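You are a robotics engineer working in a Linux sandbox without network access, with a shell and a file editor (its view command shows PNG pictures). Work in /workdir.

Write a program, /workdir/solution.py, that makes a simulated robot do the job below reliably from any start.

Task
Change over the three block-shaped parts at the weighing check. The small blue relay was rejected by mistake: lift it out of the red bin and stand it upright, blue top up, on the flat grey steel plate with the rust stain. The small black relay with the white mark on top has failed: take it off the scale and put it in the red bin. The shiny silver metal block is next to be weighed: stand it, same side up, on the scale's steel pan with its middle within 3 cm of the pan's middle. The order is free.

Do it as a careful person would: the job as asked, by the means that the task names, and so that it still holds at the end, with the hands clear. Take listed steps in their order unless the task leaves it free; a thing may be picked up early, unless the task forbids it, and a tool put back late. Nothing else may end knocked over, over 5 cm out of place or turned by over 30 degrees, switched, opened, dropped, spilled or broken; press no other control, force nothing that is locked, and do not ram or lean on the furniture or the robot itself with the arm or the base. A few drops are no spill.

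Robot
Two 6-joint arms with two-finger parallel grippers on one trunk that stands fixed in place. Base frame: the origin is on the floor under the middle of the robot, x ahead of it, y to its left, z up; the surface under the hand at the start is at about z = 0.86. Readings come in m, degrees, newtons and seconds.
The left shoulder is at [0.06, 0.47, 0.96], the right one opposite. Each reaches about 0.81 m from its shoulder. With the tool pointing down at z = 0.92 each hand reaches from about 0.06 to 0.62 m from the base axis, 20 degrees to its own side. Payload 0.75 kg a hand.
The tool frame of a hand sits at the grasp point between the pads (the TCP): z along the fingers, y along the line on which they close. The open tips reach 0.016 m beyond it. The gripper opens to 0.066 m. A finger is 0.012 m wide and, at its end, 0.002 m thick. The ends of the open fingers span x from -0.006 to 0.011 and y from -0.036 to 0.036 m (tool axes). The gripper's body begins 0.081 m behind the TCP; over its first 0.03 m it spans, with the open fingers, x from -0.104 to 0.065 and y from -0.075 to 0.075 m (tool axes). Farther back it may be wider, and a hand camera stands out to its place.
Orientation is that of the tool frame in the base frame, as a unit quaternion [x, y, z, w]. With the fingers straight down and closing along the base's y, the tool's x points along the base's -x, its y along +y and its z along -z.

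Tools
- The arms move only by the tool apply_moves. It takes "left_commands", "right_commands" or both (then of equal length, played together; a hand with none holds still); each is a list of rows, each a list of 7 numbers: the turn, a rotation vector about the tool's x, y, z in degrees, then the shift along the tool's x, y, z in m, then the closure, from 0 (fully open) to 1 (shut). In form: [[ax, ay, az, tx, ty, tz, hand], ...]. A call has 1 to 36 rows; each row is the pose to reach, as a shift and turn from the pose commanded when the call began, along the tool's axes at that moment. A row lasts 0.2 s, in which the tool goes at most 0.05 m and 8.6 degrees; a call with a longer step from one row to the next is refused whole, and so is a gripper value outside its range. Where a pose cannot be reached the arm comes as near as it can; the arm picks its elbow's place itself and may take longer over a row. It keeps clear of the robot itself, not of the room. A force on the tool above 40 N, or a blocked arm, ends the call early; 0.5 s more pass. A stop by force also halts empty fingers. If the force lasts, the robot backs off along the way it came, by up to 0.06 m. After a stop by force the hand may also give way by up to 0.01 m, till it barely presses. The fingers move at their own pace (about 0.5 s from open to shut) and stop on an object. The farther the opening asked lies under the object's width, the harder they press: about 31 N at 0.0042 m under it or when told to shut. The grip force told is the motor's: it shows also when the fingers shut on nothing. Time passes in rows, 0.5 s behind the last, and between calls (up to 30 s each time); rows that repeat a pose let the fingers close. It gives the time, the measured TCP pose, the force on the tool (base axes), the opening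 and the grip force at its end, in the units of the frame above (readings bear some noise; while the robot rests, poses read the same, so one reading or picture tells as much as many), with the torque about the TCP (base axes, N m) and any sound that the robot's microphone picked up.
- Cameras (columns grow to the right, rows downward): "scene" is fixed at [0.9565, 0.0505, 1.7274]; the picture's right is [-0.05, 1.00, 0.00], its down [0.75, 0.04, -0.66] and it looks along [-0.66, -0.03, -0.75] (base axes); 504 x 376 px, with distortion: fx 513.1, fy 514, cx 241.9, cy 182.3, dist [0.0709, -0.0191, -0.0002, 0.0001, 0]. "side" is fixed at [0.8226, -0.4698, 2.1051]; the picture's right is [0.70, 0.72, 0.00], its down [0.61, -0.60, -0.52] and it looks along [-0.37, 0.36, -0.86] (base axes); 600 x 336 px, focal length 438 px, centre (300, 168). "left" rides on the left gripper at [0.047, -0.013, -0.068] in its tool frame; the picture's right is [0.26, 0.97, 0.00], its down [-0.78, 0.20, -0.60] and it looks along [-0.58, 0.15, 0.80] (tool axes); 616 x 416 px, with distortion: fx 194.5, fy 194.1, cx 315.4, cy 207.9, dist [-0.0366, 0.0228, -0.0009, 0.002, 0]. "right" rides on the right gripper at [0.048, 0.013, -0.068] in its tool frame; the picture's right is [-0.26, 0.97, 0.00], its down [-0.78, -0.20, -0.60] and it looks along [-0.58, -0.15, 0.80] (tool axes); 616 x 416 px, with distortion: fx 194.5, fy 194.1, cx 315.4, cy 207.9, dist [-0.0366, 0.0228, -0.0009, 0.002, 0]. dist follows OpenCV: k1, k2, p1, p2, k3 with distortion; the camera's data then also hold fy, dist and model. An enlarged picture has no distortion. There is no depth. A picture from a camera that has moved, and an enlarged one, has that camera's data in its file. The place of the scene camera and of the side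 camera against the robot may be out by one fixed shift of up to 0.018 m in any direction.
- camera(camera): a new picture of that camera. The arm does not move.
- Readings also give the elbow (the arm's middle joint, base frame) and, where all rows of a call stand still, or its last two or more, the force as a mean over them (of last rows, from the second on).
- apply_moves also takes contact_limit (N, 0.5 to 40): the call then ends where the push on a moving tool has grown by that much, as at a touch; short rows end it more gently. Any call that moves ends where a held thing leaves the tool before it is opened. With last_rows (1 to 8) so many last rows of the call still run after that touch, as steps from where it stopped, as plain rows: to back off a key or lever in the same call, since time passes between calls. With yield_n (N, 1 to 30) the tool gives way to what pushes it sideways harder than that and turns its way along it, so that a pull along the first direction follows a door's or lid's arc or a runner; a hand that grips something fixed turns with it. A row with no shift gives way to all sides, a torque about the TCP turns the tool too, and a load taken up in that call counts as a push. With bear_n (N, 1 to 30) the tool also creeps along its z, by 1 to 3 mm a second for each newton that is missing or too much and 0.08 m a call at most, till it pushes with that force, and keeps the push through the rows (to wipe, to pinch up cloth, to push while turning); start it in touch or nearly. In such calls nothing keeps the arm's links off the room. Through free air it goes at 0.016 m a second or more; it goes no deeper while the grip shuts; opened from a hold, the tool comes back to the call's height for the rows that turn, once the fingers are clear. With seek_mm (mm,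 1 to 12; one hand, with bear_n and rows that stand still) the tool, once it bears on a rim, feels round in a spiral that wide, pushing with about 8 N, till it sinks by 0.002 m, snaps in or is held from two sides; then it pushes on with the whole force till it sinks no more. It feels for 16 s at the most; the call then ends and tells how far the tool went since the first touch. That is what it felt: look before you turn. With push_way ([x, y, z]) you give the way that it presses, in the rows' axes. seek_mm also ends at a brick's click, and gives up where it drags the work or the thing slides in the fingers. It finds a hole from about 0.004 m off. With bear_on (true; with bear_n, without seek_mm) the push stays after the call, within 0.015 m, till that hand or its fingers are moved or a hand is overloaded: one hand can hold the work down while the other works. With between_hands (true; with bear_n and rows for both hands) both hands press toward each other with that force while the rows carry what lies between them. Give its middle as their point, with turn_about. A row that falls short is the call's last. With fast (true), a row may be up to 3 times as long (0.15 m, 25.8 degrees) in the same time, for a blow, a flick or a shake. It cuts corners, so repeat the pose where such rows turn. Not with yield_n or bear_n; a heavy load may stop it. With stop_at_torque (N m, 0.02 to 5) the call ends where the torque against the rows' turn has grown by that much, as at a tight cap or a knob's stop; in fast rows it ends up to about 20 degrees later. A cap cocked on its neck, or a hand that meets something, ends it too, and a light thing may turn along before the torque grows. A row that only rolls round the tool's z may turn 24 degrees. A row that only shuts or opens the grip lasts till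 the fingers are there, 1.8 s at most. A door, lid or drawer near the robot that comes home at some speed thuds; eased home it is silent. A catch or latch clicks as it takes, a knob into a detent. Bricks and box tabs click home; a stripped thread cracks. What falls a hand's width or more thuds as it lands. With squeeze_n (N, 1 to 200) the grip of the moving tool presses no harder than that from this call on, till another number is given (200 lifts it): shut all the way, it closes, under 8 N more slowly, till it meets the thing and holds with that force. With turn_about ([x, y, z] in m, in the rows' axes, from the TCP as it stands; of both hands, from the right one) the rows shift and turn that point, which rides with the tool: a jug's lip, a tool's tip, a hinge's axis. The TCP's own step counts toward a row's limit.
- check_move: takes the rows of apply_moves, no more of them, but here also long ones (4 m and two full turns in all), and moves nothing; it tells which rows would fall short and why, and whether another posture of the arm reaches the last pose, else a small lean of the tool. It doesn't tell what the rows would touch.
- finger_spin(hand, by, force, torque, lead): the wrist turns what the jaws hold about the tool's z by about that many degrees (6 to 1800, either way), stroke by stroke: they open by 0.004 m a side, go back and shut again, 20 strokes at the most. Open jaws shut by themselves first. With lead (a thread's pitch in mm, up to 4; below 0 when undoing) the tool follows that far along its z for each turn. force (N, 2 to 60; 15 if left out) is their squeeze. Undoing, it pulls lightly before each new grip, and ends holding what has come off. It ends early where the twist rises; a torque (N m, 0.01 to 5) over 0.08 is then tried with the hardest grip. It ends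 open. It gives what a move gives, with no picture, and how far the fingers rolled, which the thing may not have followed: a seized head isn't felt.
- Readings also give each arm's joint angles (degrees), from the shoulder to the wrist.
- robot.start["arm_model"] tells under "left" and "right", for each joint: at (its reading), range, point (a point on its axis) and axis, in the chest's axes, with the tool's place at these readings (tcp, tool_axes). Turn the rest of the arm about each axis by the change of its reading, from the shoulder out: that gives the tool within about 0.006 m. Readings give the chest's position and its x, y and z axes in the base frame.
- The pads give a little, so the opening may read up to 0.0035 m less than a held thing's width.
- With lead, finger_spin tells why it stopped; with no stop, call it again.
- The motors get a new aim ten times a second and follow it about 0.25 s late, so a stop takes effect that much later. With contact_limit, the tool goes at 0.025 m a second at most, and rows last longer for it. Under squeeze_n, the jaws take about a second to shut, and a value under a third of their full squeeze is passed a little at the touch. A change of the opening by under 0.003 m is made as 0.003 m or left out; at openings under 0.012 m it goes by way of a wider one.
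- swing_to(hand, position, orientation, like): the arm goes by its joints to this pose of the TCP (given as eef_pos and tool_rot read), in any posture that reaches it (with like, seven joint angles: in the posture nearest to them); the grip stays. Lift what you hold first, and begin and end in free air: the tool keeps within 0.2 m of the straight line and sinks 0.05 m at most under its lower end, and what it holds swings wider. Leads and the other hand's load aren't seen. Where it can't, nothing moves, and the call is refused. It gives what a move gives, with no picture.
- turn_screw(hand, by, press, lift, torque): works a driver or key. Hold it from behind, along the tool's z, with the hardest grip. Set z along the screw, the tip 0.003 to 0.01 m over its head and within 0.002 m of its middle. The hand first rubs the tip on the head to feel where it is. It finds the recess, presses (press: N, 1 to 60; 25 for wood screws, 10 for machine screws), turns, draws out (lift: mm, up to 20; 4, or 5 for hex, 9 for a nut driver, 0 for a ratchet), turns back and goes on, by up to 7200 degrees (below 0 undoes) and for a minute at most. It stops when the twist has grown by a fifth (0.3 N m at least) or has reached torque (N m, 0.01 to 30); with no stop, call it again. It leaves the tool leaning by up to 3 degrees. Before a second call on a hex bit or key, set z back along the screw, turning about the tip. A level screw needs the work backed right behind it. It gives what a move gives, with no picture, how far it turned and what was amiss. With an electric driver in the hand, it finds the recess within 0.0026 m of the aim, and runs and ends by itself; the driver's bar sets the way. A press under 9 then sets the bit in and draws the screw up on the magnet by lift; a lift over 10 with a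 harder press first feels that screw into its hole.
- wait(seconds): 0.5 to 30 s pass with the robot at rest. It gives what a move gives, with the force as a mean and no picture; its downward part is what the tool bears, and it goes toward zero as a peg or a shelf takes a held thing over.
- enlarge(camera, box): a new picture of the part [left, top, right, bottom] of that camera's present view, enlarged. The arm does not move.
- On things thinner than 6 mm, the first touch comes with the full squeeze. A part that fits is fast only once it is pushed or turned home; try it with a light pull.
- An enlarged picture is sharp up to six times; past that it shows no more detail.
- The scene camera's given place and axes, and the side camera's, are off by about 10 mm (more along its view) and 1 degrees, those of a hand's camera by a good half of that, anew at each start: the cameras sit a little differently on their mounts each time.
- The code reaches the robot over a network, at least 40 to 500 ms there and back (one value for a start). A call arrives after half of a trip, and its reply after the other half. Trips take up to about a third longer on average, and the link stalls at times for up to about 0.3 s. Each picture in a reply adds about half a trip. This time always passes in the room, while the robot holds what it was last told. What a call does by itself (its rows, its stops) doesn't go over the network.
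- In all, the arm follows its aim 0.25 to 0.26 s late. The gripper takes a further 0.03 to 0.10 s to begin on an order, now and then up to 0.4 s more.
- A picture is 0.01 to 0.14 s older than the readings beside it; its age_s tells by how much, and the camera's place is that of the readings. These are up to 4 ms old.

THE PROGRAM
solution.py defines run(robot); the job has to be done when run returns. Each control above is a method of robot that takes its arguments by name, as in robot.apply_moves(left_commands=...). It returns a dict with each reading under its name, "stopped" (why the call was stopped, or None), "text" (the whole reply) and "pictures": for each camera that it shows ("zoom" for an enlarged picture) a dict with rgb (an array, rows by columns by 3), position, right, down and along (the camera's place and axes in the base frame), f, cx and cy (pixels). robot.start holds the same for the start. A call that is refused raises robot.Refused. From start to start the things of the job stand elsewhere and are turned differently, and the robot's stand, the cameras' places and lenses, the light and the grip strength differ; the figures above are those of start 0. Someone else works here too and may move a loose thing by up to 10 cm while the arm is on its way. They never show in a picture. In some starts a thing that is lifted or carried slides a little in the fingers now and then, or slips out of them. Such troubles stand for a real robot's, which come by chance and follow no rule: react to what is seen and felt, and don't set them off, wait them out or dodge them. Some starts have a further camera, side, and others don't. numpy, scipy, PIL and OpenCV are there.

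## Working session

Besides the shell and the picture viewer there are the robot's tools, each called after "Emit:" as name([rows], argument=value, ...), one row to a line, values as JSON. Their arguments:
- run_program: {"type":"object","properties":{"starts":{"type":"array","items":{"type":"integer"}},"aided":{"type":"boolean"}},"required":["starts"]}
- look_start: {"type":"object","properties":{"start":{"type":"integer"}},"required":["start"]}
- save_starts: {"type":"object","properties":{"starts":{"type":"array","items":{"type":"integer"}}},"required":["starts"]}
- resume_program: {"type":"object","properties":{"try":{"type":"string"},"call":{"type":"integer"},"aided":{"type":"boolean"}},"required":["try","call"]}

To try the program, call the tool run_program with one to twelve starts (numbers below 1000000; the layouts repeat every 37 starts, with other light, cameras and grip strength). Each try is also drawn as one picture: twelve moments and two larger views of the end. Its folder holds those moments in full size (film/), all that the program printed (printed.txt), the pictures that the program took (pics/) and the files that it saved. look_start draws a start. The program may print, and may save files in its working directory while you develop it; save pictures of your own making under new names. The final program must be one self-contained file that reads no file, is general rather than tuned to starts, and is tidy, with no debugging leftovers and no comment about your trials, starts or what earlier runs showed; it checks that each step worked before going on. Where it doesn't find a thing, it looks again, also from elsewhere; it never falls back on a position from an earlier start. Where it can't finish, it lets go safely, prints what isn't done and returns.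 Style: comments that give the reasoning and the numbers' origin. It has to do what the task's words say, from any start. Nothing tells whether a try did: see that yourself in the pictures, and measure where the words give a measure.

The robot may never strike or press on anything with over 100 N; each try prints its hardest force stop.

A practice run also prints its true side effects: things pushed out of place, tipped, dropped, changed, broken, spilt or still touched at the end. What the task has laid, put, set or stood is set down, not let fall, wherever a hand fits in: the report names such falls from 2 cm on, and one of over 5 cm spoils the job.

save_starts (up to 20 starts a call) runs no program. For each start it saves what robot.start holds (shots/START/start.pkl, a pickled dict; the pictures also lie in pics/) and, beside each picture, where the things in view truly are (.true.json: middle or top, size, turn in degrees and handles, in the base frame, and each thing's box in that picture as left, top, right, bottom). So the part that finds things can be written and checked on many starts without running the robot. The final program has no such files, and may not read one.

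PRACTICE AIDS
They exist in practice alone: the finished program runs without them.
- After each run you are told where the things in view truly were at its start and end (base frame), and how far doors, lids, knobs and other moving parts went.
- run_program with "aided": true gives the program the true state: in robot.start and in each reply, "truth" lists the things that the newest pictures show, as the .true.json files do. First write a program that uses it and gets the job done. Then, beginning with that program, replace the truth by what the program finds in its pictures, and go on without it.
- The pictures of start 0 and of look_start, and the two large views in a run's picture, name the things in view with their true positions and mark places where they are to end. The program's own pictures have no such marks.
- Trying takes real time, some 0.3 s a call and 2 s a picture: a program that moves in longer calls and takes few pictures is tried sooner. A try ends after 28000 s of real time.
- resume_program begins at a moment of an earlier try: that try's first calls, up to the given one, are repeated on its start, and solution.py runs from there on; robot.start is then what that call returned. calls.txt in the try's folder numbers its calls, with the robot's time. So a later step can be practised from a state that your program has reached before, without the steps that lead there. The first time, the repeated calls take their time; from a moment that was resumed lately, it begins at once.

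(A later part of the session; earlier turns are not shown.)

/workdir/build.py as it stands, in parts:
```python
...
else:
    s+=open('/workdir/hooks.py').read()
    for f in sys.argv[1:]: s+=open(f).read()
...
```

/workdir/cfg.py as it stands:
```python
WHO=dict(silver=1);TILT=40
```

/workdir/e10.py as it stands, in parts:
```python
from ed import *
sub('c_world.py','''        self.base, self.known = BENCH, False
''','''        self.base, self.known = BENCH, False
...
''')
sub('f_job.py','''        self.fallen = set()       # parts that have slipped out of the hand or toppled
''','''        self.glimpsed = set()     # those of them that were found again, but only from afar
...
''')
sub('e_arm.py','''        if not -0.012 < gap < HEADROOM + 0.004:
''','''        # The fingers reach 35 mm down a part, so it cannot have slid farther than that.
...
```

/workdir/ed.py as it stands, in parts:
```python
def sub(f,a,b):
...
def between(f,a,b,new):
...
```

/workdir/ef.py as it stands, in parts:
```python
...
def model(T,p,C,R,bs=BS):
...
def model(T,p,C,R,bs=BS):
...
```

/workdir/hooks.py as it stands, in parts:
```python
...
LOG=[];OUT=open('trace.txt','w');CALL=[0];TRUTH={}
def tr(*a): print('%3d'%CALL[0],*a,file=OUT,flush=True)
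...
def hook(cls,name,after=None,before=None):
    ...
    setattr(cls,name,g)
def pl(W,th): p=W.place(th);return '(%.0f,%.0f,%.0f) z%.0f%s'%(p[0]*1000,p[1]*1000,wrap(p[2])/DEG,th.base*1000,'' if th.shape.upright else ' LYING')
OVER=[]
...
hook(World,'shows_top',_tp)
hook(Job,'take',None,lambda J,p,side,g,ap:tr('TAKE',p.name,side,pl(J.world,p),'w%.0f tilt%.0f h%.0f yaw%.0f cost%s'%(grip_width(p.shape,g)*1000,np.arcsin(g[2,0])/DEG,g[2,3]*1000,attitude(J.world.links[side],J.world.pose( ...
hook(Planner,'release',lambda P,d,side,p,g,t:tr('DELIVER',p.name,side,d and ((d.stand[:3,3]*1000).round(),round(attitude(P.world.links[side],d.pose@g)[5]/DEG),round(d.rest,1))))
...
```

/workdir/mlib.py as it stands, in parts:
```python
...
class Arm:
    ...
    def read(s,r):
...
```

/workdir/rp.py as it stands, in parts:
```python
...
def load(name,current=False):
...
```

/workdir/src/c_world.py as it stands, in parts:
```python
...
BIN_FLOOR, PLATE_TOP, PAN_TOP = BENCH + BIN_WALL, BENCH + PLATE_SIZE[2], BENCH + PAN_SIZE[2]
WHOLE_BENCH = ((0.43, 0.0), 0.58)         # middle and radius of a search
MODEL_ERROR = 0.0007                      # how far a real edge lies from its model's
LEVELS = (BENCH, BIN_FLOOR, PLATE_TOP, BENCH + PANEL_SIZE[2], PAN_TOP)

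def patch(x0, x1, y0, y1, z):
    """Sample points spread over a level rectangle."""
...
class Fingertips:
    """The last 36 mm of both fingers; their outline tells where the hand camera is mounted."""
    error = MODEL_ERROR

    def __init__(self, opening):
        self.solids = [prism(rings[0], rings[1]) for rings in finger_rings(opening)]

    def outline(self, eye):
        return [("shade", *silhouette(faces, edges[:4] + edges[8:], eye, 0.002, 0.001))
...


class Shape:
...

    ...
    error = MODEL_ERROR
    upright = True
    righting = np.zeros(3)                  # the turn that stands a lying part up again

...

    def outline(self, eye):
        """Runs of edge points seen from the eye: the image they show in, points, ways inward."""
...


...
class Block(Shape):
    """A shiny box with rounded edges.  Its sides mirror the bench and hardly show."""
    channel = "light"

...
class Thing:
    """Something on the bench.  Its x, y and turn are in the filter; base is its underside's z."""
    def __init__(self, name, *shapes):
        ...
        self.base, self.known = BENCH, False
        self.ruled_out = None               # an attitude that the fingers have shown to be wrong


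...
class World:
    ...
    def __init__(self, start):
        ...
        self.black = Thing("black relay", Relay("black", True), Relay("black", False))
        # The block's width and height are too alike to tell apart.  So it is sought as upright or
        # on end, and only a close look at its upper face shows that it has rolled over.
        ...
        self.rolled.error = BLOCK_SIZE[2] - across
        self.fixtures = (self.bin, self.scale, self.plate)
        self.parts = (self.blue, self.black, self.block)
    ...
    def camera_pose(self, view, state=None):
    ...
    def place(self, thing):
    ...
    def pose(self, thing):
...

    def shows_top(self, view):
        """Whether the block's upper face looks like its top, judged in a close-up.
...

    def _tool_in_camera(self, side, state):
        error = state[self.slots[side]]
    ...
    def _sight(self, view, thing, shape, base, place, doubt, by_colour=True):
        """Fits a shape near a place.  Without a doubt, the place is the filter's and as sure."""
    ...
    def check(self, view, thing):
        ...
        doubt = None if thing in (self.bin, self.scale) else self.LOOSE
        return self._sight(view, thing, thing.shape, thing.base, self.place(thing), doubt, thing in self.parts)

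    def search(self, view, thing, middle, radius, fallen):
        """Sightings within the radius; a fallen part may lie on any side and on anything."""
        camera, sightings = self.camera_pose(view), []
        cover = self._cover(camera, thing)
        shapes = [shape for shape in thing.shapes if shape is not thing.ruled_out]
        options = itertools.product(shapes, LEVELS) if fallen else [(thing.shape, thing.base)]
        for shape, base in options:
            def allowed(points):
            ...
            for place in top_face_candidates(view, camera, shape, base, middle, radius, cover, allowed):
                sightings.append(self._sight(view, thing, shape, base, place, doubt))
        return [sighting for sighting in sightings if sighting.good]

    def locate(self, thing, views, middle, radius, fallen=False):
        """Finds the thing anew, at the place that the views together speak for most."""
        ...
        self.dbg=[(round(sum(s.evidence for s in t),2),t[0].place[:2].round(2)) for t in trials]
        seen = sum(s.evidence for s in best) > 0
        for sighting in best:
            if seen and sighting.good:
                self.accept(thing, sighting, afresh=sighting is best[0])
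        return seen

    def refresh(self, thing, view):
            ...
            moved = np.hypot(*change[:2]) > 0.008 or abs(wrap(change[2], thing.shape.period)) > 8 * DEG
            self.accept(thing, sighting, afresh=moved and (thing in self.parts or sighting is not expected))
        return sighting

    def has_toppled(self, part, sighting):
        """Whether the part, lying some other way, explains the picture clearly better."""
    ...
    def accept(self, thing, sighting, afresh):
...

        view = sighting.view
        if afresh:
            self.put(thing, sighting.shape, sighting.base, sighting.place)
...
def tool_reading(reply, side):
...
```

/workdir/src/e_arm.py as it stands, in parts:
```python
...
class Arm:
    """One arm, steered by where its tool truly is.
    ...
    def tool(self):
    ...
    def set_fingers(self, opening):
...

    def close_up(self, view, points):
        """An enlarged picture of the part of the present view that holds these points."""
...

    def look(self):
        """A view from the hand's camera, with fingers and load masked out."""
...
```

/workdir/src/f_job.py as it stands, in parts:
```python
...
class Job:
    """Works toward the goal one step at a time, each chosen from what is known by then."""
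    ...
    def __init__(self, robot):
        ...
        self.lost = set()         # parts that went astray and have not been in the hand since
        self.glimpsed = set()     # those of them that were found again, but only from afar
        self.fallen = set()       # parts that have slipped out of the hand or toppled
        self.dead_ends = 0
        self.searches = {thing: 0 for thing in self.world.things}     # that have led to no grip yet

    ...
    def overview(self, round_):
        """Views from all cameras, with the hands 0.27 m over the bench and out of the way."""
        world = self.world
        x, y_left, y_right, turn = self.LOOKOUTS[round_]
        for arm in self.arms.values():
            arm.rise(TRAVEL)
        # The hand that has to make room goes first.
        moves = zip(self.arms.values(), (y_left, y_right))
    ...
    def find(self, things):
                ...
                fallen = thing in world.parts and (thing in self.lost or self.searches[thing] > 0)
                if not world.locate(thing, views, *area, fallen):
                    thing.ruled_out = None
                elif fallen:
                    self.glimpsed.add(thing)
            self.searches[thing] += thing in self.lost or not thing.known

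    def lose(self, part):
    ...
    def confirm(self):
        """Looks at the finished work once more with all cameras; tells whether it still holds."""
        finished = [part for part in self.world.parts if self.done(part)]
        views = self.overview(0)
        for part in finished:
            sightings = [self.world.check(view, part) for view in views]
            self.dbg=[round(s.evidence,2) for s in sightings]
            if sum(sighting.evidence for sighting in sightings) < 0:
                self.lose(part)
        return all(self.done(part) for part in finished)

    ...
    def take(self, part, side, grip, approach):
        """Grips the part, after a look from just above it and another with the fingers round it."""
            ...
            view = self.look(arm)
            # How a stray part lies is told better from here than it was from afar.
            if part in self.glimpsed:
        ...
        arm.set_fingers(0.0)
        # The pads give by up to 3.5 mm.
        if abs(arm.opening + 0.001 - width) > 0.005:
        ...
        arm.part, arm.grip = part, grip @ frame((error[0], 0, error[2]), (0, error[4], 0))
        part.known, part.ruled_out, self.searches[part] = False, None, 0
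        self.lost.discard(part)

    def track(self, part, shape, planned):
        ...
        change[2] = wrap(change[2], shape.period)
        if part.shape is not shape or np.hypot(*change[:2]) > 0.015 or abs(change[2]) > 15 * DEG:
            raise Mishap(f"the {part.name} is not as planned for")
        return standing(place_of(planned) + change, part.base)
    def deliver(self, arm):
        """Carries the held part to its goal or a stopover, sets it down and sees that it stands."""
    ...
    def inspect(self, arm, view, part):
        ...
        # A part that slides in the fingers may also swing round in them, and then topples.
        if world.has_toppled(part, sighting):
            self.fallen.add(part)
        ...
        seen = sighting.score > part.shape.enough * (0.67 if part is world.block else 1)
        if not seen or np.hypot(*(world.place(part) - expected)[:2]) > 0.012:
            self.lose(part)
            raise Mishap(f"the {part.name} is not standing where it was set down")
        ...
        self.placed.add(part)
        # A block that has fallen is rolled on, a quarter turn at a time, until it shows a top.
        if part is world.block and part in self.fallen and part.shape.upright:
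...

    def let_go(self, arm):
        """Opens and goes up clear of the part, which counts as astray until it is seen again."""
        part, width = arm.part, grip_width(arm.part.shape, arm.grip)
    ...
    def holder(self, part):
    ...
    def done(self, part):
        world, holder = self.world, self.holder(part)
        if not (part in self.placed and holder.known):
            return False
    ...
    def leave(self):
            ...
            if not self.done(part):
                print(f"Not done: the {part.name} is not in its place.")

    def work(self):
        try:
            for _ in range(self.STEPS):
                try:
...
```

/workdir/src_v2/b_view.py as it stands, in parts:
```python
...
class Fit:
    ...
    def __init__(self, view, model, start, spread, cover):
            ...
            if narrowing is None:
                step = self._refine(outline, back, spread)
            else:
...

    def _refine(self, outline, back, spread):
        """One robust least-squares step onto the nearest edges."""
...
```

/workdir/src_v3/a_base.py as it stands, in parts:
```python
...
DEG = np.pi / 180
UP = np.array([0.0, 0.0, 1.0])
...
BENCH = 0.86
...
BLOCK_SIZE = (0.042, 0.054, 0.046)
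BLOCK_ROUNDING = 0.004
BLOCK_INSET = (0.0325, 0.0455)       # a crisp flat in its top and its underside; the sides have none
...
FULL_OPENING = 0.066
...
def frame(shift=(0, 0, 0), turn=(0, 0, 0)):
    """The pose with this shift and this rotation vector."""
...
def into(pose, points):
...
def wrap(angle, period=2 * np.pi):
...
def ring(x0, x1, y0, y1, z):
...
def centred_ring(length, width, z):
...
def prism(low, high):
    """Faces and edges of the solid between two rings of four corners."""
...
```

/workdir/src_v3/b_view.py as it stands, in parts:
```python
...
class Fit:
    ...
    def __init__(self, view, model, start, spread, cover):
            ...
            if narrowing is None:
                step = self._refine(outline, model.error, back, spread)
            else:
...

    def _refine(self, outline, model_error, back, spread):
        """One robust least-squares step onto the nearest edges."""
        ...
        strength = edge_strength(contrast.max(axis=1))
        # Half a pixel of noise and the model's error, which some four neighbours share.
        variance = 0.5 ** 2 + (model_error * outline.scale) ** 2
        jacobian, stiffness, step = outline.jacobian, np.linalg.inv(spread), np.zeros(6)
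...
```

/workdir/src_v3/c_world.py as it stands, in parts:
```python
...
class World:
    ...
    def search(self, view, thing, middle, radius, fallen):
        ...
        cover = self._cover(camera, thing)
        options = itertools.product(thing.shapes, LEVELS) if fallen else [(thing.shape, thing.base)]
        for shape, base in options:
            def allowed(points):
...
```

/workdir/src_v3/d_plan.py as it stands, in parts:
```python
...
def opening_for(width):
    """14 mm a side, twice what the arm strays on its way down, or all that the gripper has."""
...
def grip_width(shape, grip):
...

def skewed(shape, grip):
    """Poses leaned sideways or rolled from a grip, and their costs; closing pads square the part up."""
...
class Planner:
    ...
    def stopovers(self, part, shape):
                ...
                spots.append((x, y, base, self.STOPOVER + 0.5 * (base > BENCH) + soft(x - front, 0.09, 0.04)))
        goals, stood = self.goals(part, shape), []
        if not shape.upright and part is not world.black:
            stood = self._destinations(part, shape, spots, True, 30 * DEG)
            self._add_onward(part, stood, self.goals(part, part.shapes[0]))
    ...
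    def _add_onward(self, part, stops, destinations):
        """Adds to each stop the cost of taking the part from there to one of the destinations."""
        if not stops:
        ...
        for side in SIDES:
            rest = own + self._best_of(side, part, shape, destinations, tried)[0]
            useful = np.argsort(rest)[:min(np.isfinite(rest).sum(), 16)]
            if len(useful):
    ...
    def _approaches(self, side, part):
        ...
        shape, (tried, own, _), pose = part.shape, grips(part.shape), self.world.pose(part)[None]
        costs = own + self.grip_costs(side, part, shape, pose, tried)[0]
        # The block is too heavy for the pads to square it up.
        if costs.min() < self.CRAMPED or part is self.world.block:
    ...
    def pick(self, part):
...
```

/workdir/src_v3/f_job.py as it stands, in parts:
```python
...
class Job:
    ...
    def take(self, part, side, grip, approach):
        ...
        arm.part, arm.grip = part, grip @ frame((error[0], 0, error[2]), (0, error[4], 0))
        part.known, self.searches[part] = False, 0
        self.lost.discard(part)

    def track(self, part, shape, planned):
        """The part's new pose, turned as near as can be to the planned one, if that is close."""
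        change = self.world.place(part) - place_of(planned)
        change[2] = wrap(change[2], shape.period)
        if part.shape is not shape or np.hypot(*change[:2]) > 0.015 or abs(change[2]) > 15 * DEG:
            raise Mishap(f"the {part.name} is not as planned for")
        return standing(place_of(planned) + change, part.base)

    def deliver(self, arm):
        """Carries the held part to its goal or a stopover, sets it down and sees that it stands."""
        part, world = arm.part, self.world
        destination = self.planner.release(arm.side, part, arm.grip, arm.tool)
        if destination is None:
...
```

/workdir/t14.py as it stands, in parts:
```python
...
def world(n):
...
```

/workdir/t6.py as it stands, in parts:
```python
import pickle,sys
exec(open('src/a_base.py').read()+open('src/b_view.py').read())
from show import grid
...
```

```bash
cd /workdir; cat > tc.py <<'E'
import sys,pickle,glob,numpy as np
# prints the calls at which a thing's true place changes
run=glob.glob(f'runs/{sys.argv[1]}*')[0];S,LOG,OV=pickle.load(open(run+'/log.pkl','rb'));name=sys.argv[2];last=None;th=float(sys.argv[3]) if len(sys.argv)>3 else 2
for c,n,k,r,p in LOG:
    t=r.get('truth') or [];t=t['things'] if isinstance(t,dict) else t
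    x=[x for x in t if name in x['name']]
    if not x: continue
    x=x[0];v=np.r_[np.array(x['centre'])*1000,x['yaw'],x.get('tilt') or 0]
    if last is None or np.abs(v-last).max()>th: print(c,n[:5],v.round().astype(int).tolist(),*[np.round(np.array(r.get(s+'_eef_pos',[]))*1000).astype(int).tolist() for s in('left','right')],end=' |\n');last=v
E
python3 tc.py 024_start118 bin; grep "DROP\|TAKE\|MISHAP" runs/024_start118/trace.txt | cut -c1-140
```

```text
1 apply [490, 150, 922, -90, 0] [310, 201, 1135] [301, -470, 1158] |
139 apply [498, 164, 922, -95, 0] [304, 426, 1150] [356, 10, 1040] |
  8 TAKE blue relay left (445,149,-3) z864 w27 tilt5 h27 yaw87 cost[3.5, 103.5, 6.6]
 36 TAKE black relay right (321,-170,-40) z910 w27 tilt-5 h27 yaw50 cost[7.3, 6.6]
 65 TAKE black relay left (263,32,-2) z860 w27 tilt0 h27 yaw-92 cost[1.4, 8.4]
 77 MISHAP the black relay is not where it was
 86 TAKE black relay left (334,18,-8) z860 w27 tilt0 h33 yaw82 cost[2.7, 7.9]
115 TAKE silver block right (307,113,-18) z860 w42 tilt-40 h29 yaw72 cost[6.5]
138 DROP silver block [ 353.   11. 1036.]
141 MISHAP the silver block has slipped out
151 TAKE silver block right (337,104,15) z860 w54 tilt-40 h29 yaw15 cost[7.4]
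```

```bash
cd /workdir; python3 tb.py 024_start114 billet right 190 245 | grep -v "camer\|enlar" | awk 'NR<15||NR>33' | cut -c1-170; python3 tb.py 024_start114 billet right 63 68 | cut -c1-170; tail -12 runs/024_start114/trace.txt | cut -c1-150; python3 - <<'E'
import pickle
S,LOG,OV=pickle.load(open('/workdir/runs/024_start114/log.pkl','rb'))
t=LOG[203][3]['truth'];t=t['things'] if isinstance(t,dict) else t
print([x for x in t if 'billet' in x['name']])
E
```

```text
190 apply 287.0 [281, -23, 888] 0.0656 [-4.4, -22.9, -0.1] [([284, -27, 881], -31.0, 90)]   
191 apply 288.2 [281, -23, 888] 0.0458 [-1.4, -15.7, 1.0] [([285, -25, 881], -31.0, 90)]   
192 apply 289.7 [280, -24, 900] 0.0458 [-0.5, -1.7, -11.7] [([283, -26, 892], 10.0, 91)]   
193 apply 290.5 [280, -22, 919] 0.0458 [-1.0, -1.6, -12.6] [([284, -24, 912], -34.0, 90)]   
194 apply 292.7 [328, -94, 981] 0.0458 [7.9, 18.1, -1.2] [([331, -93, 973], -90.0, 67)]   
195 apply 295.0 [399, -189, 979] 0.0458 [14.6, 10.4, -2.4] [([401, -184, 973], -97.0, 67)]   
196 apply 296.8 [448, -260, 972] 0.0458 [-16.1, -1.7, -3.9] [([449, -253, 968], -105.0, 89)]   
197 apply 297.8 [448, -258, 959] 0.0458 [-1.5, -1.0, 2.5] [([449, -251, 955], -105.0, 90)]   
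199 apply 299.0 [446, -259, 952] 0.0458 [-1.6, 0.0, 2.2] [([447, -252, 948], -104.0, 89)]   
200 apply 302.6 [448, -259, 941] 0.0458 [1.5, -0.7, 6.9] [([448, -251, 937], -104.0, 90)] B  
201 apply 306.2 [448, -259, 941] 0.0458 [0.3, -1.0, 6.8] [([448, -251, 937], -105.0, 90)] B  
202 apply 308.3 [448, -259, 941] 0.0656 [-0.9, 0.3, 0.5] [([449, -251, 937], -105.0, 90)]   
203 apply 309.5 [447, -258, 980] 0.0656 [-1.3, 0.0, -9.9] [([449, -251, 937], -105.0, 90)]   
204 apply 310.5 [446, -258, 1007] 0.0656 [0.3, 2.1, -10.7] [([449, -251, 937], -105.0, 90)]   
235 apply 363.3 [446, -264, 968] 0.0458 [3.4, 2.1, 2.4] [([444, -265, 964], -38.0, 89)]   
236 apply 364.2 [448, -263, 960] 0.0458 [-0.2, -1.0, 3.3] [([448, -264, 957], 11.0, 90)]   
238 apply 365.3 [447, -262, 952] 0.0458 [2.5, -0.8, 4.4] [([446, -262, 949], 40.0, 90)]   
239 apply 368.9 [447, -260, 934] 0.0458 [-0.1, -1.3, 6.3] [([446, -260, 931], 70.0, 90)] B  
240 apply 372.5 [447, -260, 934] 0.0458 [-0.9, -2.3, 8.1] [([446, -260, 931], 74.0, 90)] B  
241 apply 374.6 [447, -260, 934] 0.0656 [-1.9, 0.2, 0.7] [([446, -260, 931], 75.0, 90)]   
242 apply 375.8 [448, -258, 975] 0.0656 [-0.8, -0.6, -9.8] [([446, -260, 931], 75.0, 90)]   
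243 apply 376.9 [445, -259, 998] 0.0656 [-0.4, 1.2, -9.2] [([446, -260, 931], 75.0, 90)]   
63 apply 95.8 [431, -221, 1006] 0.0541 [15.8, 15.1, 1.2] [([426, -221, 1004], 171.0, 1)]   
64 apply 97.4 [430, -220, 1027] 0.0541 [12.2, 15.6, -0.7] [([427, -220, 1023], 170.0, 29)]   
65 apply 98.7 [430, -221, 1030] 0.0659 [8.5, 10.8, 0.2] [([502, -243, 931], -96.0, 90)]   
66 apply 99.9 [430, -222, 1066] 0.0659 [1.8, -1.0, -10.5] [([502, -243, 931], -96.0, 90)]   
67 apply 101.3 [431, -222, 1067] 0.0 [1.7, -1.5, -9.4] [([502, -243, 931], -96.0, 90)]   
68 apply 102.5 [430, -222, 1107] 0.0 [2.2, -1.2, -9.6] [([502, -243, 931], -96.0, 90)]   
244   afresh silver block right 0.56 (440,-269,-15) z910
244   refresh silver block right True m0.56 c1.00 s0.88 (440,-269,-15) z910
245 TOP? False [2.9 4.8 6.2]
245 TAKE silver block right (440,-269,-15) z910 LYING w54 tilt-50 h28 yaw-15 cost[7.5]
252   refresh silver block right True m0.69 c0.99 s0.91 (440,-266,-15) z910 LYING
257   refresh silver block right True m0.77 c1.00 s0.83 (440,-266,-15) z910 LYING
258   fingers 0 -> 54.4 24.6
258 DELIVER silver block right (array([ 444., -263.,  910.]), -120, np.float64(0.0))
269   touch [11.3, 0.2] dz 4.1 Fz [5.6, 7.0, 8.1]
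273   refresh silver block right True m0.71 c1.00 s1.00 (444,-260,-120) z910
275 END cpu 65 sim 419.9 red b(489,46,-0) z860 scale(444,-263,-0) z860 steel(304,171,-94) z860 blue (304,169,-90) z870 black(459,44,-180) z864 silve(4
275 offsets [-0.9 -0.2  0.4  0.7 -1.6 -2.6] [-0.4 -1.   0.9 -0.2 -0.3  0.9]
[{'name': 'billet alloy block', 'centre': [0.449, -0.251, 0.937], 'size': [0.043, 0.054, 0.046], 'yaw': -105.0, 'tilt': 90, 'foot_top_z': [0.91, 0.964]}]
```

```bash
cd /workdir; cat runs/0{09,10,15,16,18,19,20,21,22,23,24}*/trace.txt 2>/dev/null | grep -o "fingers 0 -> [0-9.]*" | awk '$4>30{print $4}' | sort -n | uniq -c | tr '\n' ';' | tr -s ' '; echo; grep -c "CONFIRM False" runs/0{15,18,19,20,21,22,23}*/trace.txt | grep -v ":0"; grep -h "CONFIRM" runs/0{18,19}*/trace.txt | sed 's/np.float64//g' | cut -c5-80; grep -c toppled runs/0{21,22,23,24}*/trace.txt | grep -v ":0"
```

```text
 99 40.8; 58 40.9; 29 41.0; 25 41.1; 1 41.2; 1 41.3; 1 41.4; 1 42.9; 1 43.1; 1 43.2; 1 43.3; 1 44.5; 2 44.9; 4 45.4; 26 45.5; 2 45.6; 5 45.8; 4 54.0; 7 54.1; 8 54.2; 5 54.3; 2 54.4; 1 54.5;
runs/021_start111/trace.txt:1
CONFIRM True [(0.04), (0.08), (0.05), (0.01)]
CONFIRM True [(0.03), (0.1), (0.1), (0.03)]
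CONFIRM True [(0.02), (0.08), (0.02), (0.03)]
CONFIRM True [(0.03), (0.06), (0.05), (0.05)]
CONFIRM True [(0.0), (0.09), (0.09), (0.06)]
CONFIRM True [(0.02), (0.1), (0.07), (0.09)]
CONFIRM True [(0.0), (0.06), (0.02), (0.05)]
CONFIRM True [(-0.0), (0.04), (0.04), (0.06)]
CONFIRM True [(0.01), (0.07), (0.08), (0.05)]
CONFIRM True [(0.01), (0.08), (0.07), (0.09)]
CONFIRM True [(-0.02), (0.11), (0.06), (0.05)]
CONFIRM True [(0.0), (0.1), (0.07), (0.03)]
CONFIRM True [(0.01), (0.13), (0.01), (0.04)]
CONFIRM True [(0.0), (0.07), (0.08), (-0.01)]
```

```bash
cd /workdir; for f in runs/0{09,10,15,16,18,19,20,21,22,23,24}*/trace.txt; do awk -v f=$f '/ TAKE /{t=$0} /fingers 0 ->/{if($5>41.25&&$5<45.3) print f, t, "->", $1, $5, $6}' $f; done | cut -c6-170
```

```text
016_start1/trace.txt 132 TAKE blue relay left (476,221,-31) z860 LYING w46 tilt30 h22 yaw59 cost[11.6] -> 145 44.5 33.2
016_start2/trace.txt  40 TAKE blue relay left (332,316,-65) z870 LYING w46 tilt0 h23 yaw25 cost[8.2, 11.3, 4.4] -> 52 44.9 32.0
016_start2/trace.txt 218 TAKE black relay left (294,64,61) z860 LYING w46 tilt0 h23 yaw-29 cost[1.6] -> 236 44.9 31.8
020_start111/trace.txt 145 TAKE silver block right (445,-64,14) z910 LYING w44 tilt-20 h32 yaw14 cost[7.5] -> 159 41.4 27.0
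020_start111/trace.txt 217 TAKE silver block right (366,-119,30) z910 LYING w44 tilt0 h31 yaw30 cost[6.8] -> 229 43.2 27.1
020_start111/trace.txt 311 TAKE silver block right (366,-120,30) z910 LYING w44 tilt0 h31 yaw30 cost[6.8] -> 323 41.3 27.4
020_start111/trace.txt 385 TAKE silver block right (366,-122,31) z910 LYING w44 tilt0 h31 yaw31 cost[6.8] -> 397 43.3 26.7
020_start111/trace.txt 433 TAKE silver block right (364,-118,29) z910 LYING w44 tilt0 h31 yaw29 cost[6.8] -> 447 42.9 26.5
020_start111/trace.txt 483 TAKE silver block right (364,-118,29) z910 LYING w44 tilt0 h31 yaw29 cost[6.8] -> 497 43.1 27.1
```

```bash
cd /workdir; python3 - <<'E'
import json,glob,collections
C=collections.Counter()
for f in glob.glob('shots/*/**/*.true.json',recursive=True):
    t=json.load(open(f));t=t['things'] if isinstance(t,dict) else t
    for x in t:
        if 'billet' in x['name'] or 'relay' in x['name']: C[x['name'],tuple(x['size'])]+=1
print(C)
E
for c in 159 229 323 397 447; do python3 tb.py 020_start111 billet right $c $((c+3)) | cut -c1-130; done; grep "fingers 0" runs/020_start111/trace.txt | awk '{printf "%s:%s ",$1,$5}'
```

```text
Counter({('skirted relay', (0.028, 0.028, 0.046)): 160, ('billet alloy block', (0.043, 0.054, 0.046)): 80})
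159 apply 232.5 [451, -62, 941] 0.0414 [14.4, 19.0, 1.2] [([445, -64, 937], -77.0, 90)]   
160 apply 234.2 [450, -62, 960] 0.0414 [0.4, 1.9, -11.8] [([445, -64, 956], -77.0, 91)]   
161 apply 235.0 [451, -62, 965] 0.0414 [0.7, 1.1, -11.6] [([445, -64, 961], -77.0, 90)]   
162 apply 237.2 [372, -118, 971] 0.0414 [12.4, 15.7, -1.2] [([367, -121, 967], -62.0, 90)]   
229 apply 319.2 [366, -117, 936] 0.0432 [9.4, 9.5, 1.1] [([364, -119, 937], -60.0, 90)]   
230 apply 320.8 [366, -117, 959] 0.043 [1.0, 0.2, -11.8] [([364, -119, 960], -59.0, 90)]   
231 apply 322.0 [369, -118, 965] 0.043 [1.8, 3.4, -7.4] [([368, -119, 966], -68.0, 90)]   
232 apply 322.7 [369, -119, 959] 0.043 [4.7, 3.2, 3.0] [([367, -120, 960], -68.0, 90)]   
323 apply 437.0 [368, -120, 938] 0.0413 [-0.7, -1.5, 5.2] [([365, -121, 937], -60.0, 90)]   
324 apply 438.8 [368, -119, 955] 0.0413 [0.9, 1.5, -12.2] [([365, -121, 955], -60.0, 91)]   
325 apply 439.7 [368, -120, 962] 0.0413 [13.1, 14.4, -2.4] [([364, -122, 962], -60.0, 90)]   
326 apply 440.9 [369, -118, 968] 0.0413 [-10.6, -12.0, -6.4] [([365, -120, 967], -62.0, 90)]   
397 apply 523.2 [364, -122, 935] 0.0433 [10.6, 12.5, -0.3] [([362, -123, 937], -57.0, 90)]   
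398 apply 524.9 [365, -120, 957] 0.0431 [1.3, 0.5, -12.4] [([363, -122, 959], -57.0, 91)]   
399 apply 526.0 [366, -119, 962] 0.043 [-8.6, -11.2, -8.3] [([364, -121, 964], -68.0, 90)]   
400 apply 526.8 [367, -118, 961] 0.043 [3.6, 3.3, 3.5] [([365, -120, 963], -69.0, 90)]   
447 apply 587.7 [366, -119, 939] 0.0429 [6.7, 6.2, -0.3] [([364, -121, 938], -59.0, 90)]   
448 apply 589.4 [366, -119, 961] 0.0429 [0.5, 0.0, -11.1] [([364, -121, 960], -59.0, 90)]   
449 apply 590.6 [368, -120, 962] 0.0429 [-9.8, -8.9, -8.1] [([366, -121, 961], -67.0, 90)]   
450 apply 591.3 [370, -118, 963] 0.0429 [-1.6, -1.8, -2.0] [([368, -120, 961], -68.0, 90)]   
20:26.9 65:27.2 95:26.9 126:40.9 135:0.0 159:41.4 182:41.1 205:41.1 229:43.2 252:45.6 276:41.1 299:41.1 323:41.3 346:41.1 369:41.0 397:43.3 420:45.6 447:42.9 471:45.8 497:43.1 521:45.8 546:41.1 570:41.1 593:41.1 617:41.1 641:41.1 664:41.1 688:41.1 711:41.1 736:41.1 759:41.1 783:41.0 846:41.1 878:41.0 
```

```bash
cd /workdir; cat > e11.py <<'E'
from ed import *
# --- world
sub('c_world.py','''MODEL_ERROR = 0.0007                      # how far a real edge lies from its model's
''','')
sub('c_world.py','''    error = MODEL_ERROR

    def __init__(self, opening):''','''
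    def __init__(self, opening):''')
sub('c_world.py','''    error = MODEL_ERROR
    upright = True''','''    upright = True''')
sub('b_view.py','self._refine(outline, model.error, back, spread)','self._refine(outline, back, spread)')
sub('b_view.py','def _refine(self, outline, model_error, back, spread):','def _refine(self, outline, back, spread):')
sub('b_view.py','''        # Half a pixel of noise and the model's error, which some four neighbours share.
        variance = 0.5 ** 2 + (model_error * outline.scale) ** 2''','''        # Half a pixel of noise and 0.7 mm of error in the model, which some four neighbours share.
        variance = 0.5 ** 2 + (0.0007 * outline.scale) ** 2''')
between('c_world.py','''    """A shiny box with rounded edges.''','    def outline(self, eye):','''    """A shiny box with rounded edges, standing on any face.  Its sides mirror the bench and hardly show.

    Top and underside look alike, so the top of a lying block is taken to face the way it rolled.
    """
    channel = "light"

    def __init__(self, size, rolled=UP):
        x, y, z = size[0] / 2 - BLOCK_ROUNDING, size[1] / 2 - BLOCK_ROUNDING, size[2]
        super().__init__(size, np.pi, 0.0015, 0.42,
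                         [("metal", patch(-0.6 * x, 0.6 * x, -0.6 * y, 0.6 * y, z))])
        narrow, _, top = (np.eye(3)[size.index(side)] for side in BLOCK_SIZE)
        top = top if top @ rolled >= 0 else -top
        self.upright = z == BLOCK_SIZE[2]
        self.righting = Rotation.from_matrix([narrow, np.cross(top, narrow), top]).as_rotvec()
        self.crown = ring(-x, x, -y, y, z - BLOCK_ROUNDING)
        self.core = prism(ring(-x, x, -y, y, BLOCK_ROUNDING / 2), self.crown)
        self.flat = centred_ring(*(sorted(BLOCK_INSET, reverse=x > y) if self.upright else (2 * x, 2 * y)), z)

''')
sub('c_world.py','''        self.ruled_out = None               # an attitude that the fingers have shown to be wrong
''','''        self.maybe = []                     # the shapes it may have, while its attitude is in doubt
''')
between('c_world.py','''        # The block's width and height are too alike''','        self.fixtures = ','''        # A block on its side passes for an upright one in a search.
        narrow, long, high = BLOCK_SIZE
        self.block = Thing("silver block", Block(BLOCK_SIZE), Block((narrow, high, long)))
''')
between('c_world.py','    def shows_top(self, view):','    def _tool_in_camera','')
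sub('c_world.py','''        return self._sight(view, thing, thing.shape, thing.base, self.place(thing), doubt, thing in self.parts)
''','''        sightings = [self._sight(view, thing, shape, thing.base, self.place(thing), doubt, thing in self.parts)
                     for shape in thing.maybe or [thing.shape]]
        return max(sightings, key=lambda sighting: sighting.score)
''')
sub('c_world.py','''        shapes = [shape for shape in thing.shapes if shape is not thing.ruled_out]
        options = itertools.product(shapes, LEVELS) if fallen else [(thing.shape, thing.base)]
''','''        options = itertools.product(thing.shapes, LEVELS) if fallen else [(thing.shape, thing.base)]
''')
sub('c_world.py','''                sightings.append(self._sight(view, thing, shape, base, place, doubt))
''','''                # Of the turns that look the same, the one nearest to the last known is taken.
                place[2] = turn + wrap(place[2] - turn, shape.period)
                sightings.append(self._sight(view, thing, shape, base, place, doubt))
''')
sub('c_world.py','''        camera, sightings = self.camera_pose(view), []
''','''        camera, turn, sightings = self.camera_pose(view), self.place(thing)[2], []
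''')
sub('c_world.py','''        seen = sum(s.evidence for s in best) > 0
        for sighting in best:
            if seen and sighting.good:
                self.accept(thing, sighting, afresh=sighting is best[0])
        return seen
''','''        if sum(s.evidence for s in best) <= 0:
            return False
        came_from = np.r_[self.place(thing)[:2], 0]
        for sighting in best:
            if sighting.good:
                self.accept(thing, sighting, afresh=sighting is best[0])
        # The block's three sides are too alike to tell apart by eye; the fingers have to gauge them.
        if fallen and thing is self.block:
            rolled = -into(self.pose(thing), came_from)
            thing.maybe = [Block(size, rolled) for size in itertools.permutations(BLOCK_SIZE)]
        return True
''')
sub('c_world.py','''        view = sighting.view
        if afresh:''','''        view, thing.shape = sighting.view, sighting.shape
        if afresh:''')
# --- planner
sub('d_plan.py','''def skewed(shape, grip):''','''def gauging_costs(part, tried):
    """What each grip costs as a means to learn how the part lies: much if its width tells nothing new."""
    if not part.maybe:
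        return np.zeros(len(tried))
    telling = [len({grip_width(shape, grip) for shape in part.maybe}) > 1 for grip in tried]
    return np.where(telling, 0, 50) + np.abs(tried[:, 2, 0])


def skewed(shape, grip):''')
sub('d_plan.py','''        world = self.world
        if part is world.blue:
''','''        world = self.world
        if part.maybe:
            return []
        if part is world.blue:
''')
sub('d_plan.py','''        goals, stood = self.goals(part, shape), []
        if not shape.upright and part is not world.black:
''','''        # Once it is on the pan, the heavy block had better stay there than be lifted down and up again.
        if part is world.block and part.base == PAN_TOP:
            spots = [(x, y, base, cost + self.STOPOVER * (base == BENCH)) for x, y, base, cost in spots]
            spots += [(*world.place(world.scale)[:2] + shift, PAN_TOP, self.STOPOVER)
                      for shift in itertools.product((-0.09, -0.05, 0), (-0.06, 0, 0.06))]
        goals, stood = self.goals(part, shape), []
        if not (shape.upright or part.maybe or part is world.black):
''')
sub('d_plan.py','''        """Adds to each stop the cost of taking the part from there to one of the destinations."""''',
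'''        """Adds to each stop the cost of gauging the part there, or else of taking it to a destination."""''')
sub('d_plan.py','''            rest = own + self._best_of(side, part, shape, destinations, tried)[0]
''','''            rest = own + (gauging_costs(part, tried) if part.maybe
                          else self._best_of(side, part, shape, destinations, tried)[0])
''')
sub('d_plan.py','''        costs = own + self.grip_costs(side, part, shape, pose, tried)[0]
''','''        costs = own + gauging_costs(part, tried) + self.grip_costs(side, part, shape, pose, tried)[0]
''')
between('e_arm.py','    def close_up(self, view, points):','    def look(self):','')
# --- job
sub('f_job.py','''                if not world.locate(thing, views, *area, fallen):
                    thing.ruled_out = None
                elif fallen:
                    self.glimpsed.add(thing)
''','''                if world.locate(thing, views, *area, fallen) and fallen and not thing.maybe:
                    self.glimpsed.add(thing)
''')
sub('f_job.py','''        self.glimpsed = set()     # those of them that were found again, but only from afar
''','''        self.glimpsed = set()     # stray relays that were found again, but only from afar
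''')
sub('f_job.py','''            # How a stray part lies''','''            # How a stray relay lies''')
between('f_job.py','''        # The pads give by up to 3.5 mm.''','''            self.lose(part)
            arm.set_fingers(opening_for(width))''','''        if not self.gauge(part, grip, arm.opening):
''')
sub('f_job.py','''        part.known, part.ruled_out, self.searches[part] = False, None, 0
        self.lost.discard(part)
''','''        part.known, self.searches[part] = False, 0
        self.lost.discard(part)

    def gauge(self, part, grip, opening):
        """Whether the shut fingers hold the part.  Their opening also narrows down how it lies."""
        if not part.maybe:
            # The pads give by up to 3.5 mm.
            return abs(opening + 0.001 - grip_width(part.shape, grip)) < 0.005
        # The block's sides differ by 4 mm or more.
        fitting = [shape for shape in part.maybe if abs(opening - grip_width(shape, grip)) < 0.0022]
        if fitting:
            part.shape = min(fitting, key=lambda shape: np.abs(shape.size - part.shape.size).sum())
            part.maybe = fitting if len(fitting) > 1 else []
        return bool(fitting)
''')
sub('f_job.py','''        if part.shape is not shape or np.hypot(*change[:2]) > 0.015 or abs(change[2]) > 15 * DEG:
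''','''        # A grip on the block suits all its attitudes; one on a relay does not.
        toppled = part.shape is not shape and not part.maybe
        if toppled or np.hypot(*change[:2]) > 0.015 or abs(change[2]) > 15 * DEG:
''')
sub('f_job.py','''        if world.has_toppled(part, sighting):''','''        if not part.maybe and world.has_toppled(part, sighting):''')
sub('f_job.py','''        if not seen or np.hypot(*(world.place(part) - expected)[:2]) > 0.012:
''','''        if not seen or np.hypot(*(world.place(part) - expected)[:2]) > (0.02 if part.maybe else 0.012):
''')
between('f_job.py','''        # A block that has fallen is rolled on''','''
    def let_go''','')
sub('f_job.py','''        if not (part in self.placed and holder.known):''','''        if part not in self.placed or part.maybe or not holder.known:''')
sub('f_job.py','''                print(f"Not done: the {part.name} is not in its place.")
''','''                print(f"Not done: the {part.name} is not in its place.")
        if self.world.block in self.fallen:
            print("The silver block has fallen on the way. Its top and underside look alike, "
                  "so it may now be upside down.")
''')
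E
python3 e11.py; python3 - <<'E'
s=open('/workdir/hooks.py').read()
i=s.index('TOPS=[]');j=s.index("hook(Job,'take'")
s=s[:i]+"hook(Job,'gauge',lambda J,r,p,g,o:p is J.world.block and tr('  GAUGE',r,o,p.shape.size*1000,len(p.maybe),p.shape.righting/DEG))\n"+s[j:]
s=s.replace("'' if th.shape.upright else ' LYING')","('' if th.shape.upright else ' LYING')+(' %s?%d'%(th.shape.size*1000,len(th.maybe)) if th.maybe else ''))")
open('/workdir/hooks.py','w').write(s)
E
python3 build.py; grep -n "def take" -A48 src/f_job.py; grep -n "self.dbg" src/*.py | cut -c1-120
```

```text
1764 lines
93:    def take(self, part, side, grip, approach):
94-        """Grips the part, after a look from just above it and another with the fingers round it."""
95-        arm, world = self.arms[side], self.world
96-        shape, planned, width = part.shape, world.pose(part), grip_width(part.shape, grip)
97-        for other in self.arms.values():
98-            if other is not arm:
99-                self.park(other)
100-        arm.travel(planned @ approach)
101-        arm.set_fingers(opening_for(width))
102-        # The second look is from the side, maybe against a dark ground, and need only half agree.
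103-        for height, tolerance, agreement in ((self.HOVER, 0.004, 1.0), (0.0, 0.0025, 0.5)):
104-            arm.creep(lifted(planned @ approach, height), tolerance)
105-            view = self.look(arm)
106-            # How a stray relay lies is told better from here than it was from afar.
107-            if part in self.glimpsed:
108-                self.glimpsed.discard(part)
109-                world.locate(part, [view], world.place(part), 0.02, fallen=True)
110-            if world.refresh(part, view).score <= agreement * shape.enough:
111-                self.lose(part)
112-                raise Mishap(f"the {part.name} is not where it was")
113-            planned = self.track(part, shape, planned)
114-            arm.settle(lifted(planned @ approach, height), tolerance)
115-        self.placed.discard(part)
116-        error = offset(planned @ grip, arm.tool)
117-        arm.set_fingers(0.0)
118-        if not self.gauge(part, grip, arm.opening):
119-            self.lose(part)
120-            arm.set_fingers(opening_for(width))
121-            raise Mishap(f"the fingers missed the {part.name}")
122-        # Closing pads centre the part and square it up; the rest of the error stays.
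123-        arm.part, arm.grip = part, grip @ frame((error[0], 0, error[2]), (0, error[4], 0))
124-        part.known, self.searches[part] = False, 0
125-        self.lost.discard(part)
126-
127-    def gauge(self, part, grip, opening):
128-        """Whether the shut fingers hold the part.  Their opening also narrows down how it lies."""
129-        if not part.maybe:
130-            # The pads give by up to 3.5 mm.
131-            return abs(opening + 0.001 - grip_width(part.shape, grip)) < 0.005
132-        # The block's sides differ by 4 mm or more.
133-        fitting = [shape for shape in part.maybe if abs(opening - grip_width(shape, grip)) < 0.0022]
134-        if fitting:
135-            part.shape = min(fitting, key=lambda shape: np.abs(shape.size - part.shape.size).sum())
136-            part.maybe = fitting if len(fitting) > 1 else []
137-        return bool(fitting)
138-
139-    def track(self, part, shape, planned):
140-        """The part's new pose, turned as near as can be to the planned one, if that is close."""
141-        change = self.world.place(part) - place_of(planned)
src/c_world.py:459:        self.dbg=[(round(sum(s.evidence for s in t),2),t[0].place[:2].round(2)) for t in trials]
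src/e_arm.py:150:        self.dbg=[]
src/e_arm.py:154:            self.dbg.append((0,before-self.tool[2,3]))
src/f_job.py:79:            self.dbg=[round(s.evidence,2) for s in sightings]
src/f_job.py:252:        self.dbg=[round(float(p[0]),1) for p in plans.values()]
```

```bash
cd /workdir; cat > e12.py <<'E'
from ed import *
sub('c_world.py','''        top = top if top @ rolled >= 0 else -top
        self.upright = z == BLOCK_SIZE[2]
''','''        self.upright = z == BLOCK_SIZE[2]
        top = top if self.upright or top @ rolled >= 0 else -top
''')
sub('c_world.py','''            self.accept(thing, sighting, afresh=moved and (thing in self.parts or sighting is not expected))
''','''            moved = moved and (thing in self.parts or sighting is not expected)
            self.accept(thing, sighting, afresh=moved or sighting.shape is not thing.shape)
''')
sub('c_world.py','''        view, thing.shape = sighting.view, sighting.shape
''','''        view = sighting.view
''')
sub('f_job.py','''        self.dead_ends = 0
''','''        self.redone = set()       # parts that failed the last look and were set down anew
        self.dead_ends = 0
''')
sub('f_job.py','''        finished = [part for part in self.world.parts if self.done(part)]
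        views = self.overview(0)
        for part in finished:
''','''        # Where a distant look fails twice and the close one after setting down did not, that one counts.
        finished = [part for part in self.world.parts if self.done(part) and part not in self.redone]
        views = self.overview(0)
        for part in finished:
''')
sub('f_job.py','''            if sum(sighting.evidence for sighting in sightings) < 0:
''','''            if sum(sighting.evidence for sighting in sightings) < 0:
                self.redone.add(part)
''')
E
python3 e12.py
cat > inj5.py <<'E'

# ---- dev: again and again bring the block to the bench, and let it slip on its way back
def _truth(J):
    for l in LOG[::-1]:
        t=l[3].get('truth') or [];t=t['things'] if isinstance(t,dict) else t
        for x in t:
            if 'billet' in x['name']: return (np.array(x['centre'])*1000).round().astype(int).tolist(),x['yaw'],x['tilt']
ARMED=[0]
_steer=Arm._steer
def _s(A,tools):
    if ARMED[0] and A.part is A.world.block and A.tool[2,3]>BENCH+0.075 and RNG.random()<0.7:
        ARMED[0]=0;tr('CYCLE before',_truth(None),'tool tilt %.0f'%(np.arcsin(A.grip[2,0])/DEG))
        c=1-(A.opening+0.004)/FULL_OPENING;up=(-A.reading[2,:3]*-0.004);k=int(RNG.integers(2,4))
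        rows=[[0,0,0,*(up*(i+1)).tolist(),c if i<k else 1.0] for i in range(5)]
        r=A.robot.apply_moves(**{A.side+'_commands':rows});A.reading=tool_reading(r,A.side);A.opening=r[A.side+'_width']
        A.command=A.reading if r['stopped'] else A.command@frame(up*5)
        tr('CYCLE after',_truth(None),A.opening);return None
    return _steer(A,tools)
Arm._steer=_s
RNG=np.random.default_rng(int(time.time()))
_work=Job.work
def _w(J):
    _work(J);W=J.world;P=J.planner;B=W.block
    for n in range(CYCLES):
        if not J.done(B): break
        x0=W.place(W.scale)[0]-0.22
        def goals(p,s): return P._destinations(p,s,[(x0+dx,W.place(W.scale)[1]+dy,BENCH,RNG.random()) for dx in(0.04,0.07,0.1) for dy in(0.21,0.23,0.26)],False,30*DEG)
        P.goals=goals;P.stopovers=lambda p,s:[]
        try:
            c,side,g,ap=P.pick(B);J.dbg=c
            if side is None: break
            J.take(B,side,g,ap);J.deliver(J.arms[side])
        except Mishap as m: print(m)
        del P.goals,P.stopovers
        ARMED[0]=1;J.dead_ends=0;J.redone.clear();_work(J);ARMED[0]=0;tr('CYCLE end',_truth(None),J.done(B))
Job.work=_w
E
echo "CYCLES=5" > cfg.py; python3 build.py cfg.py inj5.py
```

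```text
1805 lines
```

Emit:
run_program(starts=[121,114], aided=true)

```text
start 121: the program ran to its end; ended at 1265 s after 912 calls; force stops 0; side effects: none; picture: runs/025_start121/film.png
truly, at the start (base frame, m): skirted relay middle [0.45, 0.15, 0.887], turned -90.0 degrees; bare steel backing plate middle [0.325, 0.29, 0.865], turned 2.0 degrees; skirted relay middle [0.409, -0.169, 0.933], turned -37.0 degrees; red reject bin middle [0.49, 0.15, 0.922], turned -90.0 degrees; billet alloy block middle [0.264, 0.113, 0.883], turned -75.0 degrees; parts scale pan top [0.445, -0.16, 0.91], turned -180.0 degrees; scale tare key middle [0.265, -0.27, 0.894], slid to -0.0 (shut 0.0, open 0.002); scale power key middle [0.265, -0.22, 0.894], slid to -0.0 (shut 0.0, open 0.002); parts scale middle [0.41, -0.16, 0.885], turned -180.0 degrees
truly, at the end (base frame, m): skirted relay middle [0.32, 0.291, 0.893], turned -89.0 degrees; bare steel backing plate middle [0.325, 0.29, 0.865], turned 2.0 degrees; skirted relay middle [0.464, 0.136, 0.887], turned 0.0 degrees; red reject bin middle [0.49, 0.15, 0.922], turned -90.0 degrees; billet alloy block middle [0.446, -0.158, 0.933], turned -58.0 degrees; parts scale pan top [0.445, -0.16, 0.91], turned 180.0 degrees; scale power key middle [0.265, -0.22, 0.894], slid to -0.0 (shut 0.0, open 0.002); parts scale middle [0.41, -0.16, 0.885], turned 180.0 degrees; scale tare key middle [0.265, -0.27, 0.894], slid to -0.0 (shut 0.0, open 0.002); intake tube middle [0.716, -0.281, 0.911], turned -90.0 degrees
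truly, parts that move: scale tare key slides from 0 (shut) to 2 (open) mm: -0 at the start, -0 to -0 on the way, -0 at the end; scale power key slides from 0 (shut) to 2 (open) mm: -0 at the start, -0 to -0 on the way, -0 at the end; degreaser spray bottle trigger turns from 0 (shut) to 20 (open) degrees: -0 at the start, -0 to -0 on the way, -0 at the end
the silver block has slipped out; trying again
The silver block has fallen on the way. Its top and underside look alike, so it may now be upside down.
the silver block has slipped out; trying again
The silver block has fallen on the way. Its top and underside look alike, so it may now be upside down.
the silver block has slipped out; trying again
The silver block has fallen on the way. Its top and underside look alike, so it may now be upside down.
The silver block has fallen on the way. Its top and underside look alike, so it may now be upside down.
the silver block has slipped out; trying again
The silver block has fallen on the way. Its top and underside look alike, so it may now be upside down.

start 114: the program ran to its end; ended at 1210 s after 851 calls; force stops 0; side effects: none; picture: runs/025_start114/film.png
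truly, at the start (base frame, m): skirted relay middle [0.45, 0.05, 0.887], turned -90.0 degrees; bare steel backing plate middle [0.302, 0.173, 0.865], turned 86.0 degrees; skirted relay middle [0.373, -0.246, 0.933], turned -49.0 degrees; red reject bin middle [0.49, 0.05, 0.922], turned -90.0 degrees; billet alloy block middle [0.33, -0.029, 0.883], turned -164.0 degrees; parts scale pan top [0.445, -0.26, 0.91], turned 180.0 degrees; wire brush middle [0.3, 0.55, 0.88], turned -90.0 degrees; degreaser spray bottle trigger middle [0.535, 0.657, 1.085], turned to -0.0 degrees (shut 0.0, open 20.0); scale power key middle [0.265, -0.32, 0.894], slid to -0.0 (shut 0.0, open 0.002); degreaser spray bottle middle [0.535, 0.62, 0.995], turned -90.0 degrees; parts scale middle [0.41, -0.26, 0.885], turned 180.0 degrees; scale tare key middle [0.265, -0.37, 0.894], slid to -0.0 (shut 0.0, open 0.002); sponge middle [0.535, 0.46, 0.876]
truly, at the end (base frame, m): skirted relay middle [0.303, 0.174, 0.893], turned -89.0 degrees; bare steel backing plate middle [0.302, 0.173, 0.865], turned 86.0 degrees; skirted relay middle [0.463, 0.032, 0.887], turned -90.0 degrees; red reject bin middle [0.49, 0.05, 0.922], turned -90.0 degrees; billet alloy block middle [0.444, -0.259, 0.933], turned -149.0 degrees; parts scale pan top [0.445, -0.26, 0.91], turned 180.0 degrees; parts scale middle [0.41, -0.26, 0.885], turned 180.0 degrees; scale power key middle [0.265, -0.32, 0.894], slid to -0.0 (shut 0.0, open 0.002); scale tare key middle [0.265, -0.37, 0.894], slid to -0.0 (shut 0.0, open 0.002); wire brush middle [0.3, 0.55, 0.88], turned -90.0 degrees; sponge middle [0.535, 0.46, 0.876]
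truly, parts that move: degreaser spray bottle trigger turns from 0 (shut) to 20 (open) degrees: -0 at the start, -0 to -0 on the way, -0 at the end; scale power key slides from 0 (shut) to 2 (open) mm: -0 at the start, -0 to -0 on the way, -0 at the end; scale tare key slides from 0 (shut) to 2 (open) mm: -0 at the start, -0 to -0 on the way, -0 at the end
the black relay is not as planned for; trying again
the silver block has slipped out; trying again
the blue relay is not where it was; trying again
The silver block has fallen on the way. Its top and underside look alike, so it may now be upside down.
the silver block has slipped out; trying again
The silver block has fallen on the way. Its top and underside look alike, so it may now be upside down.
the silver block has slipped out; trying again
The silver block has fallen on the way. Its top and underside look alike, so it may now be upside down.
The silver block has fallen on the way. Its top and underside look alike, so it may now be upside down.
the silver block has slipped out; trying again
The silver block has fallen on the way. Its top and underside look alike, so it may now be upside down.
```

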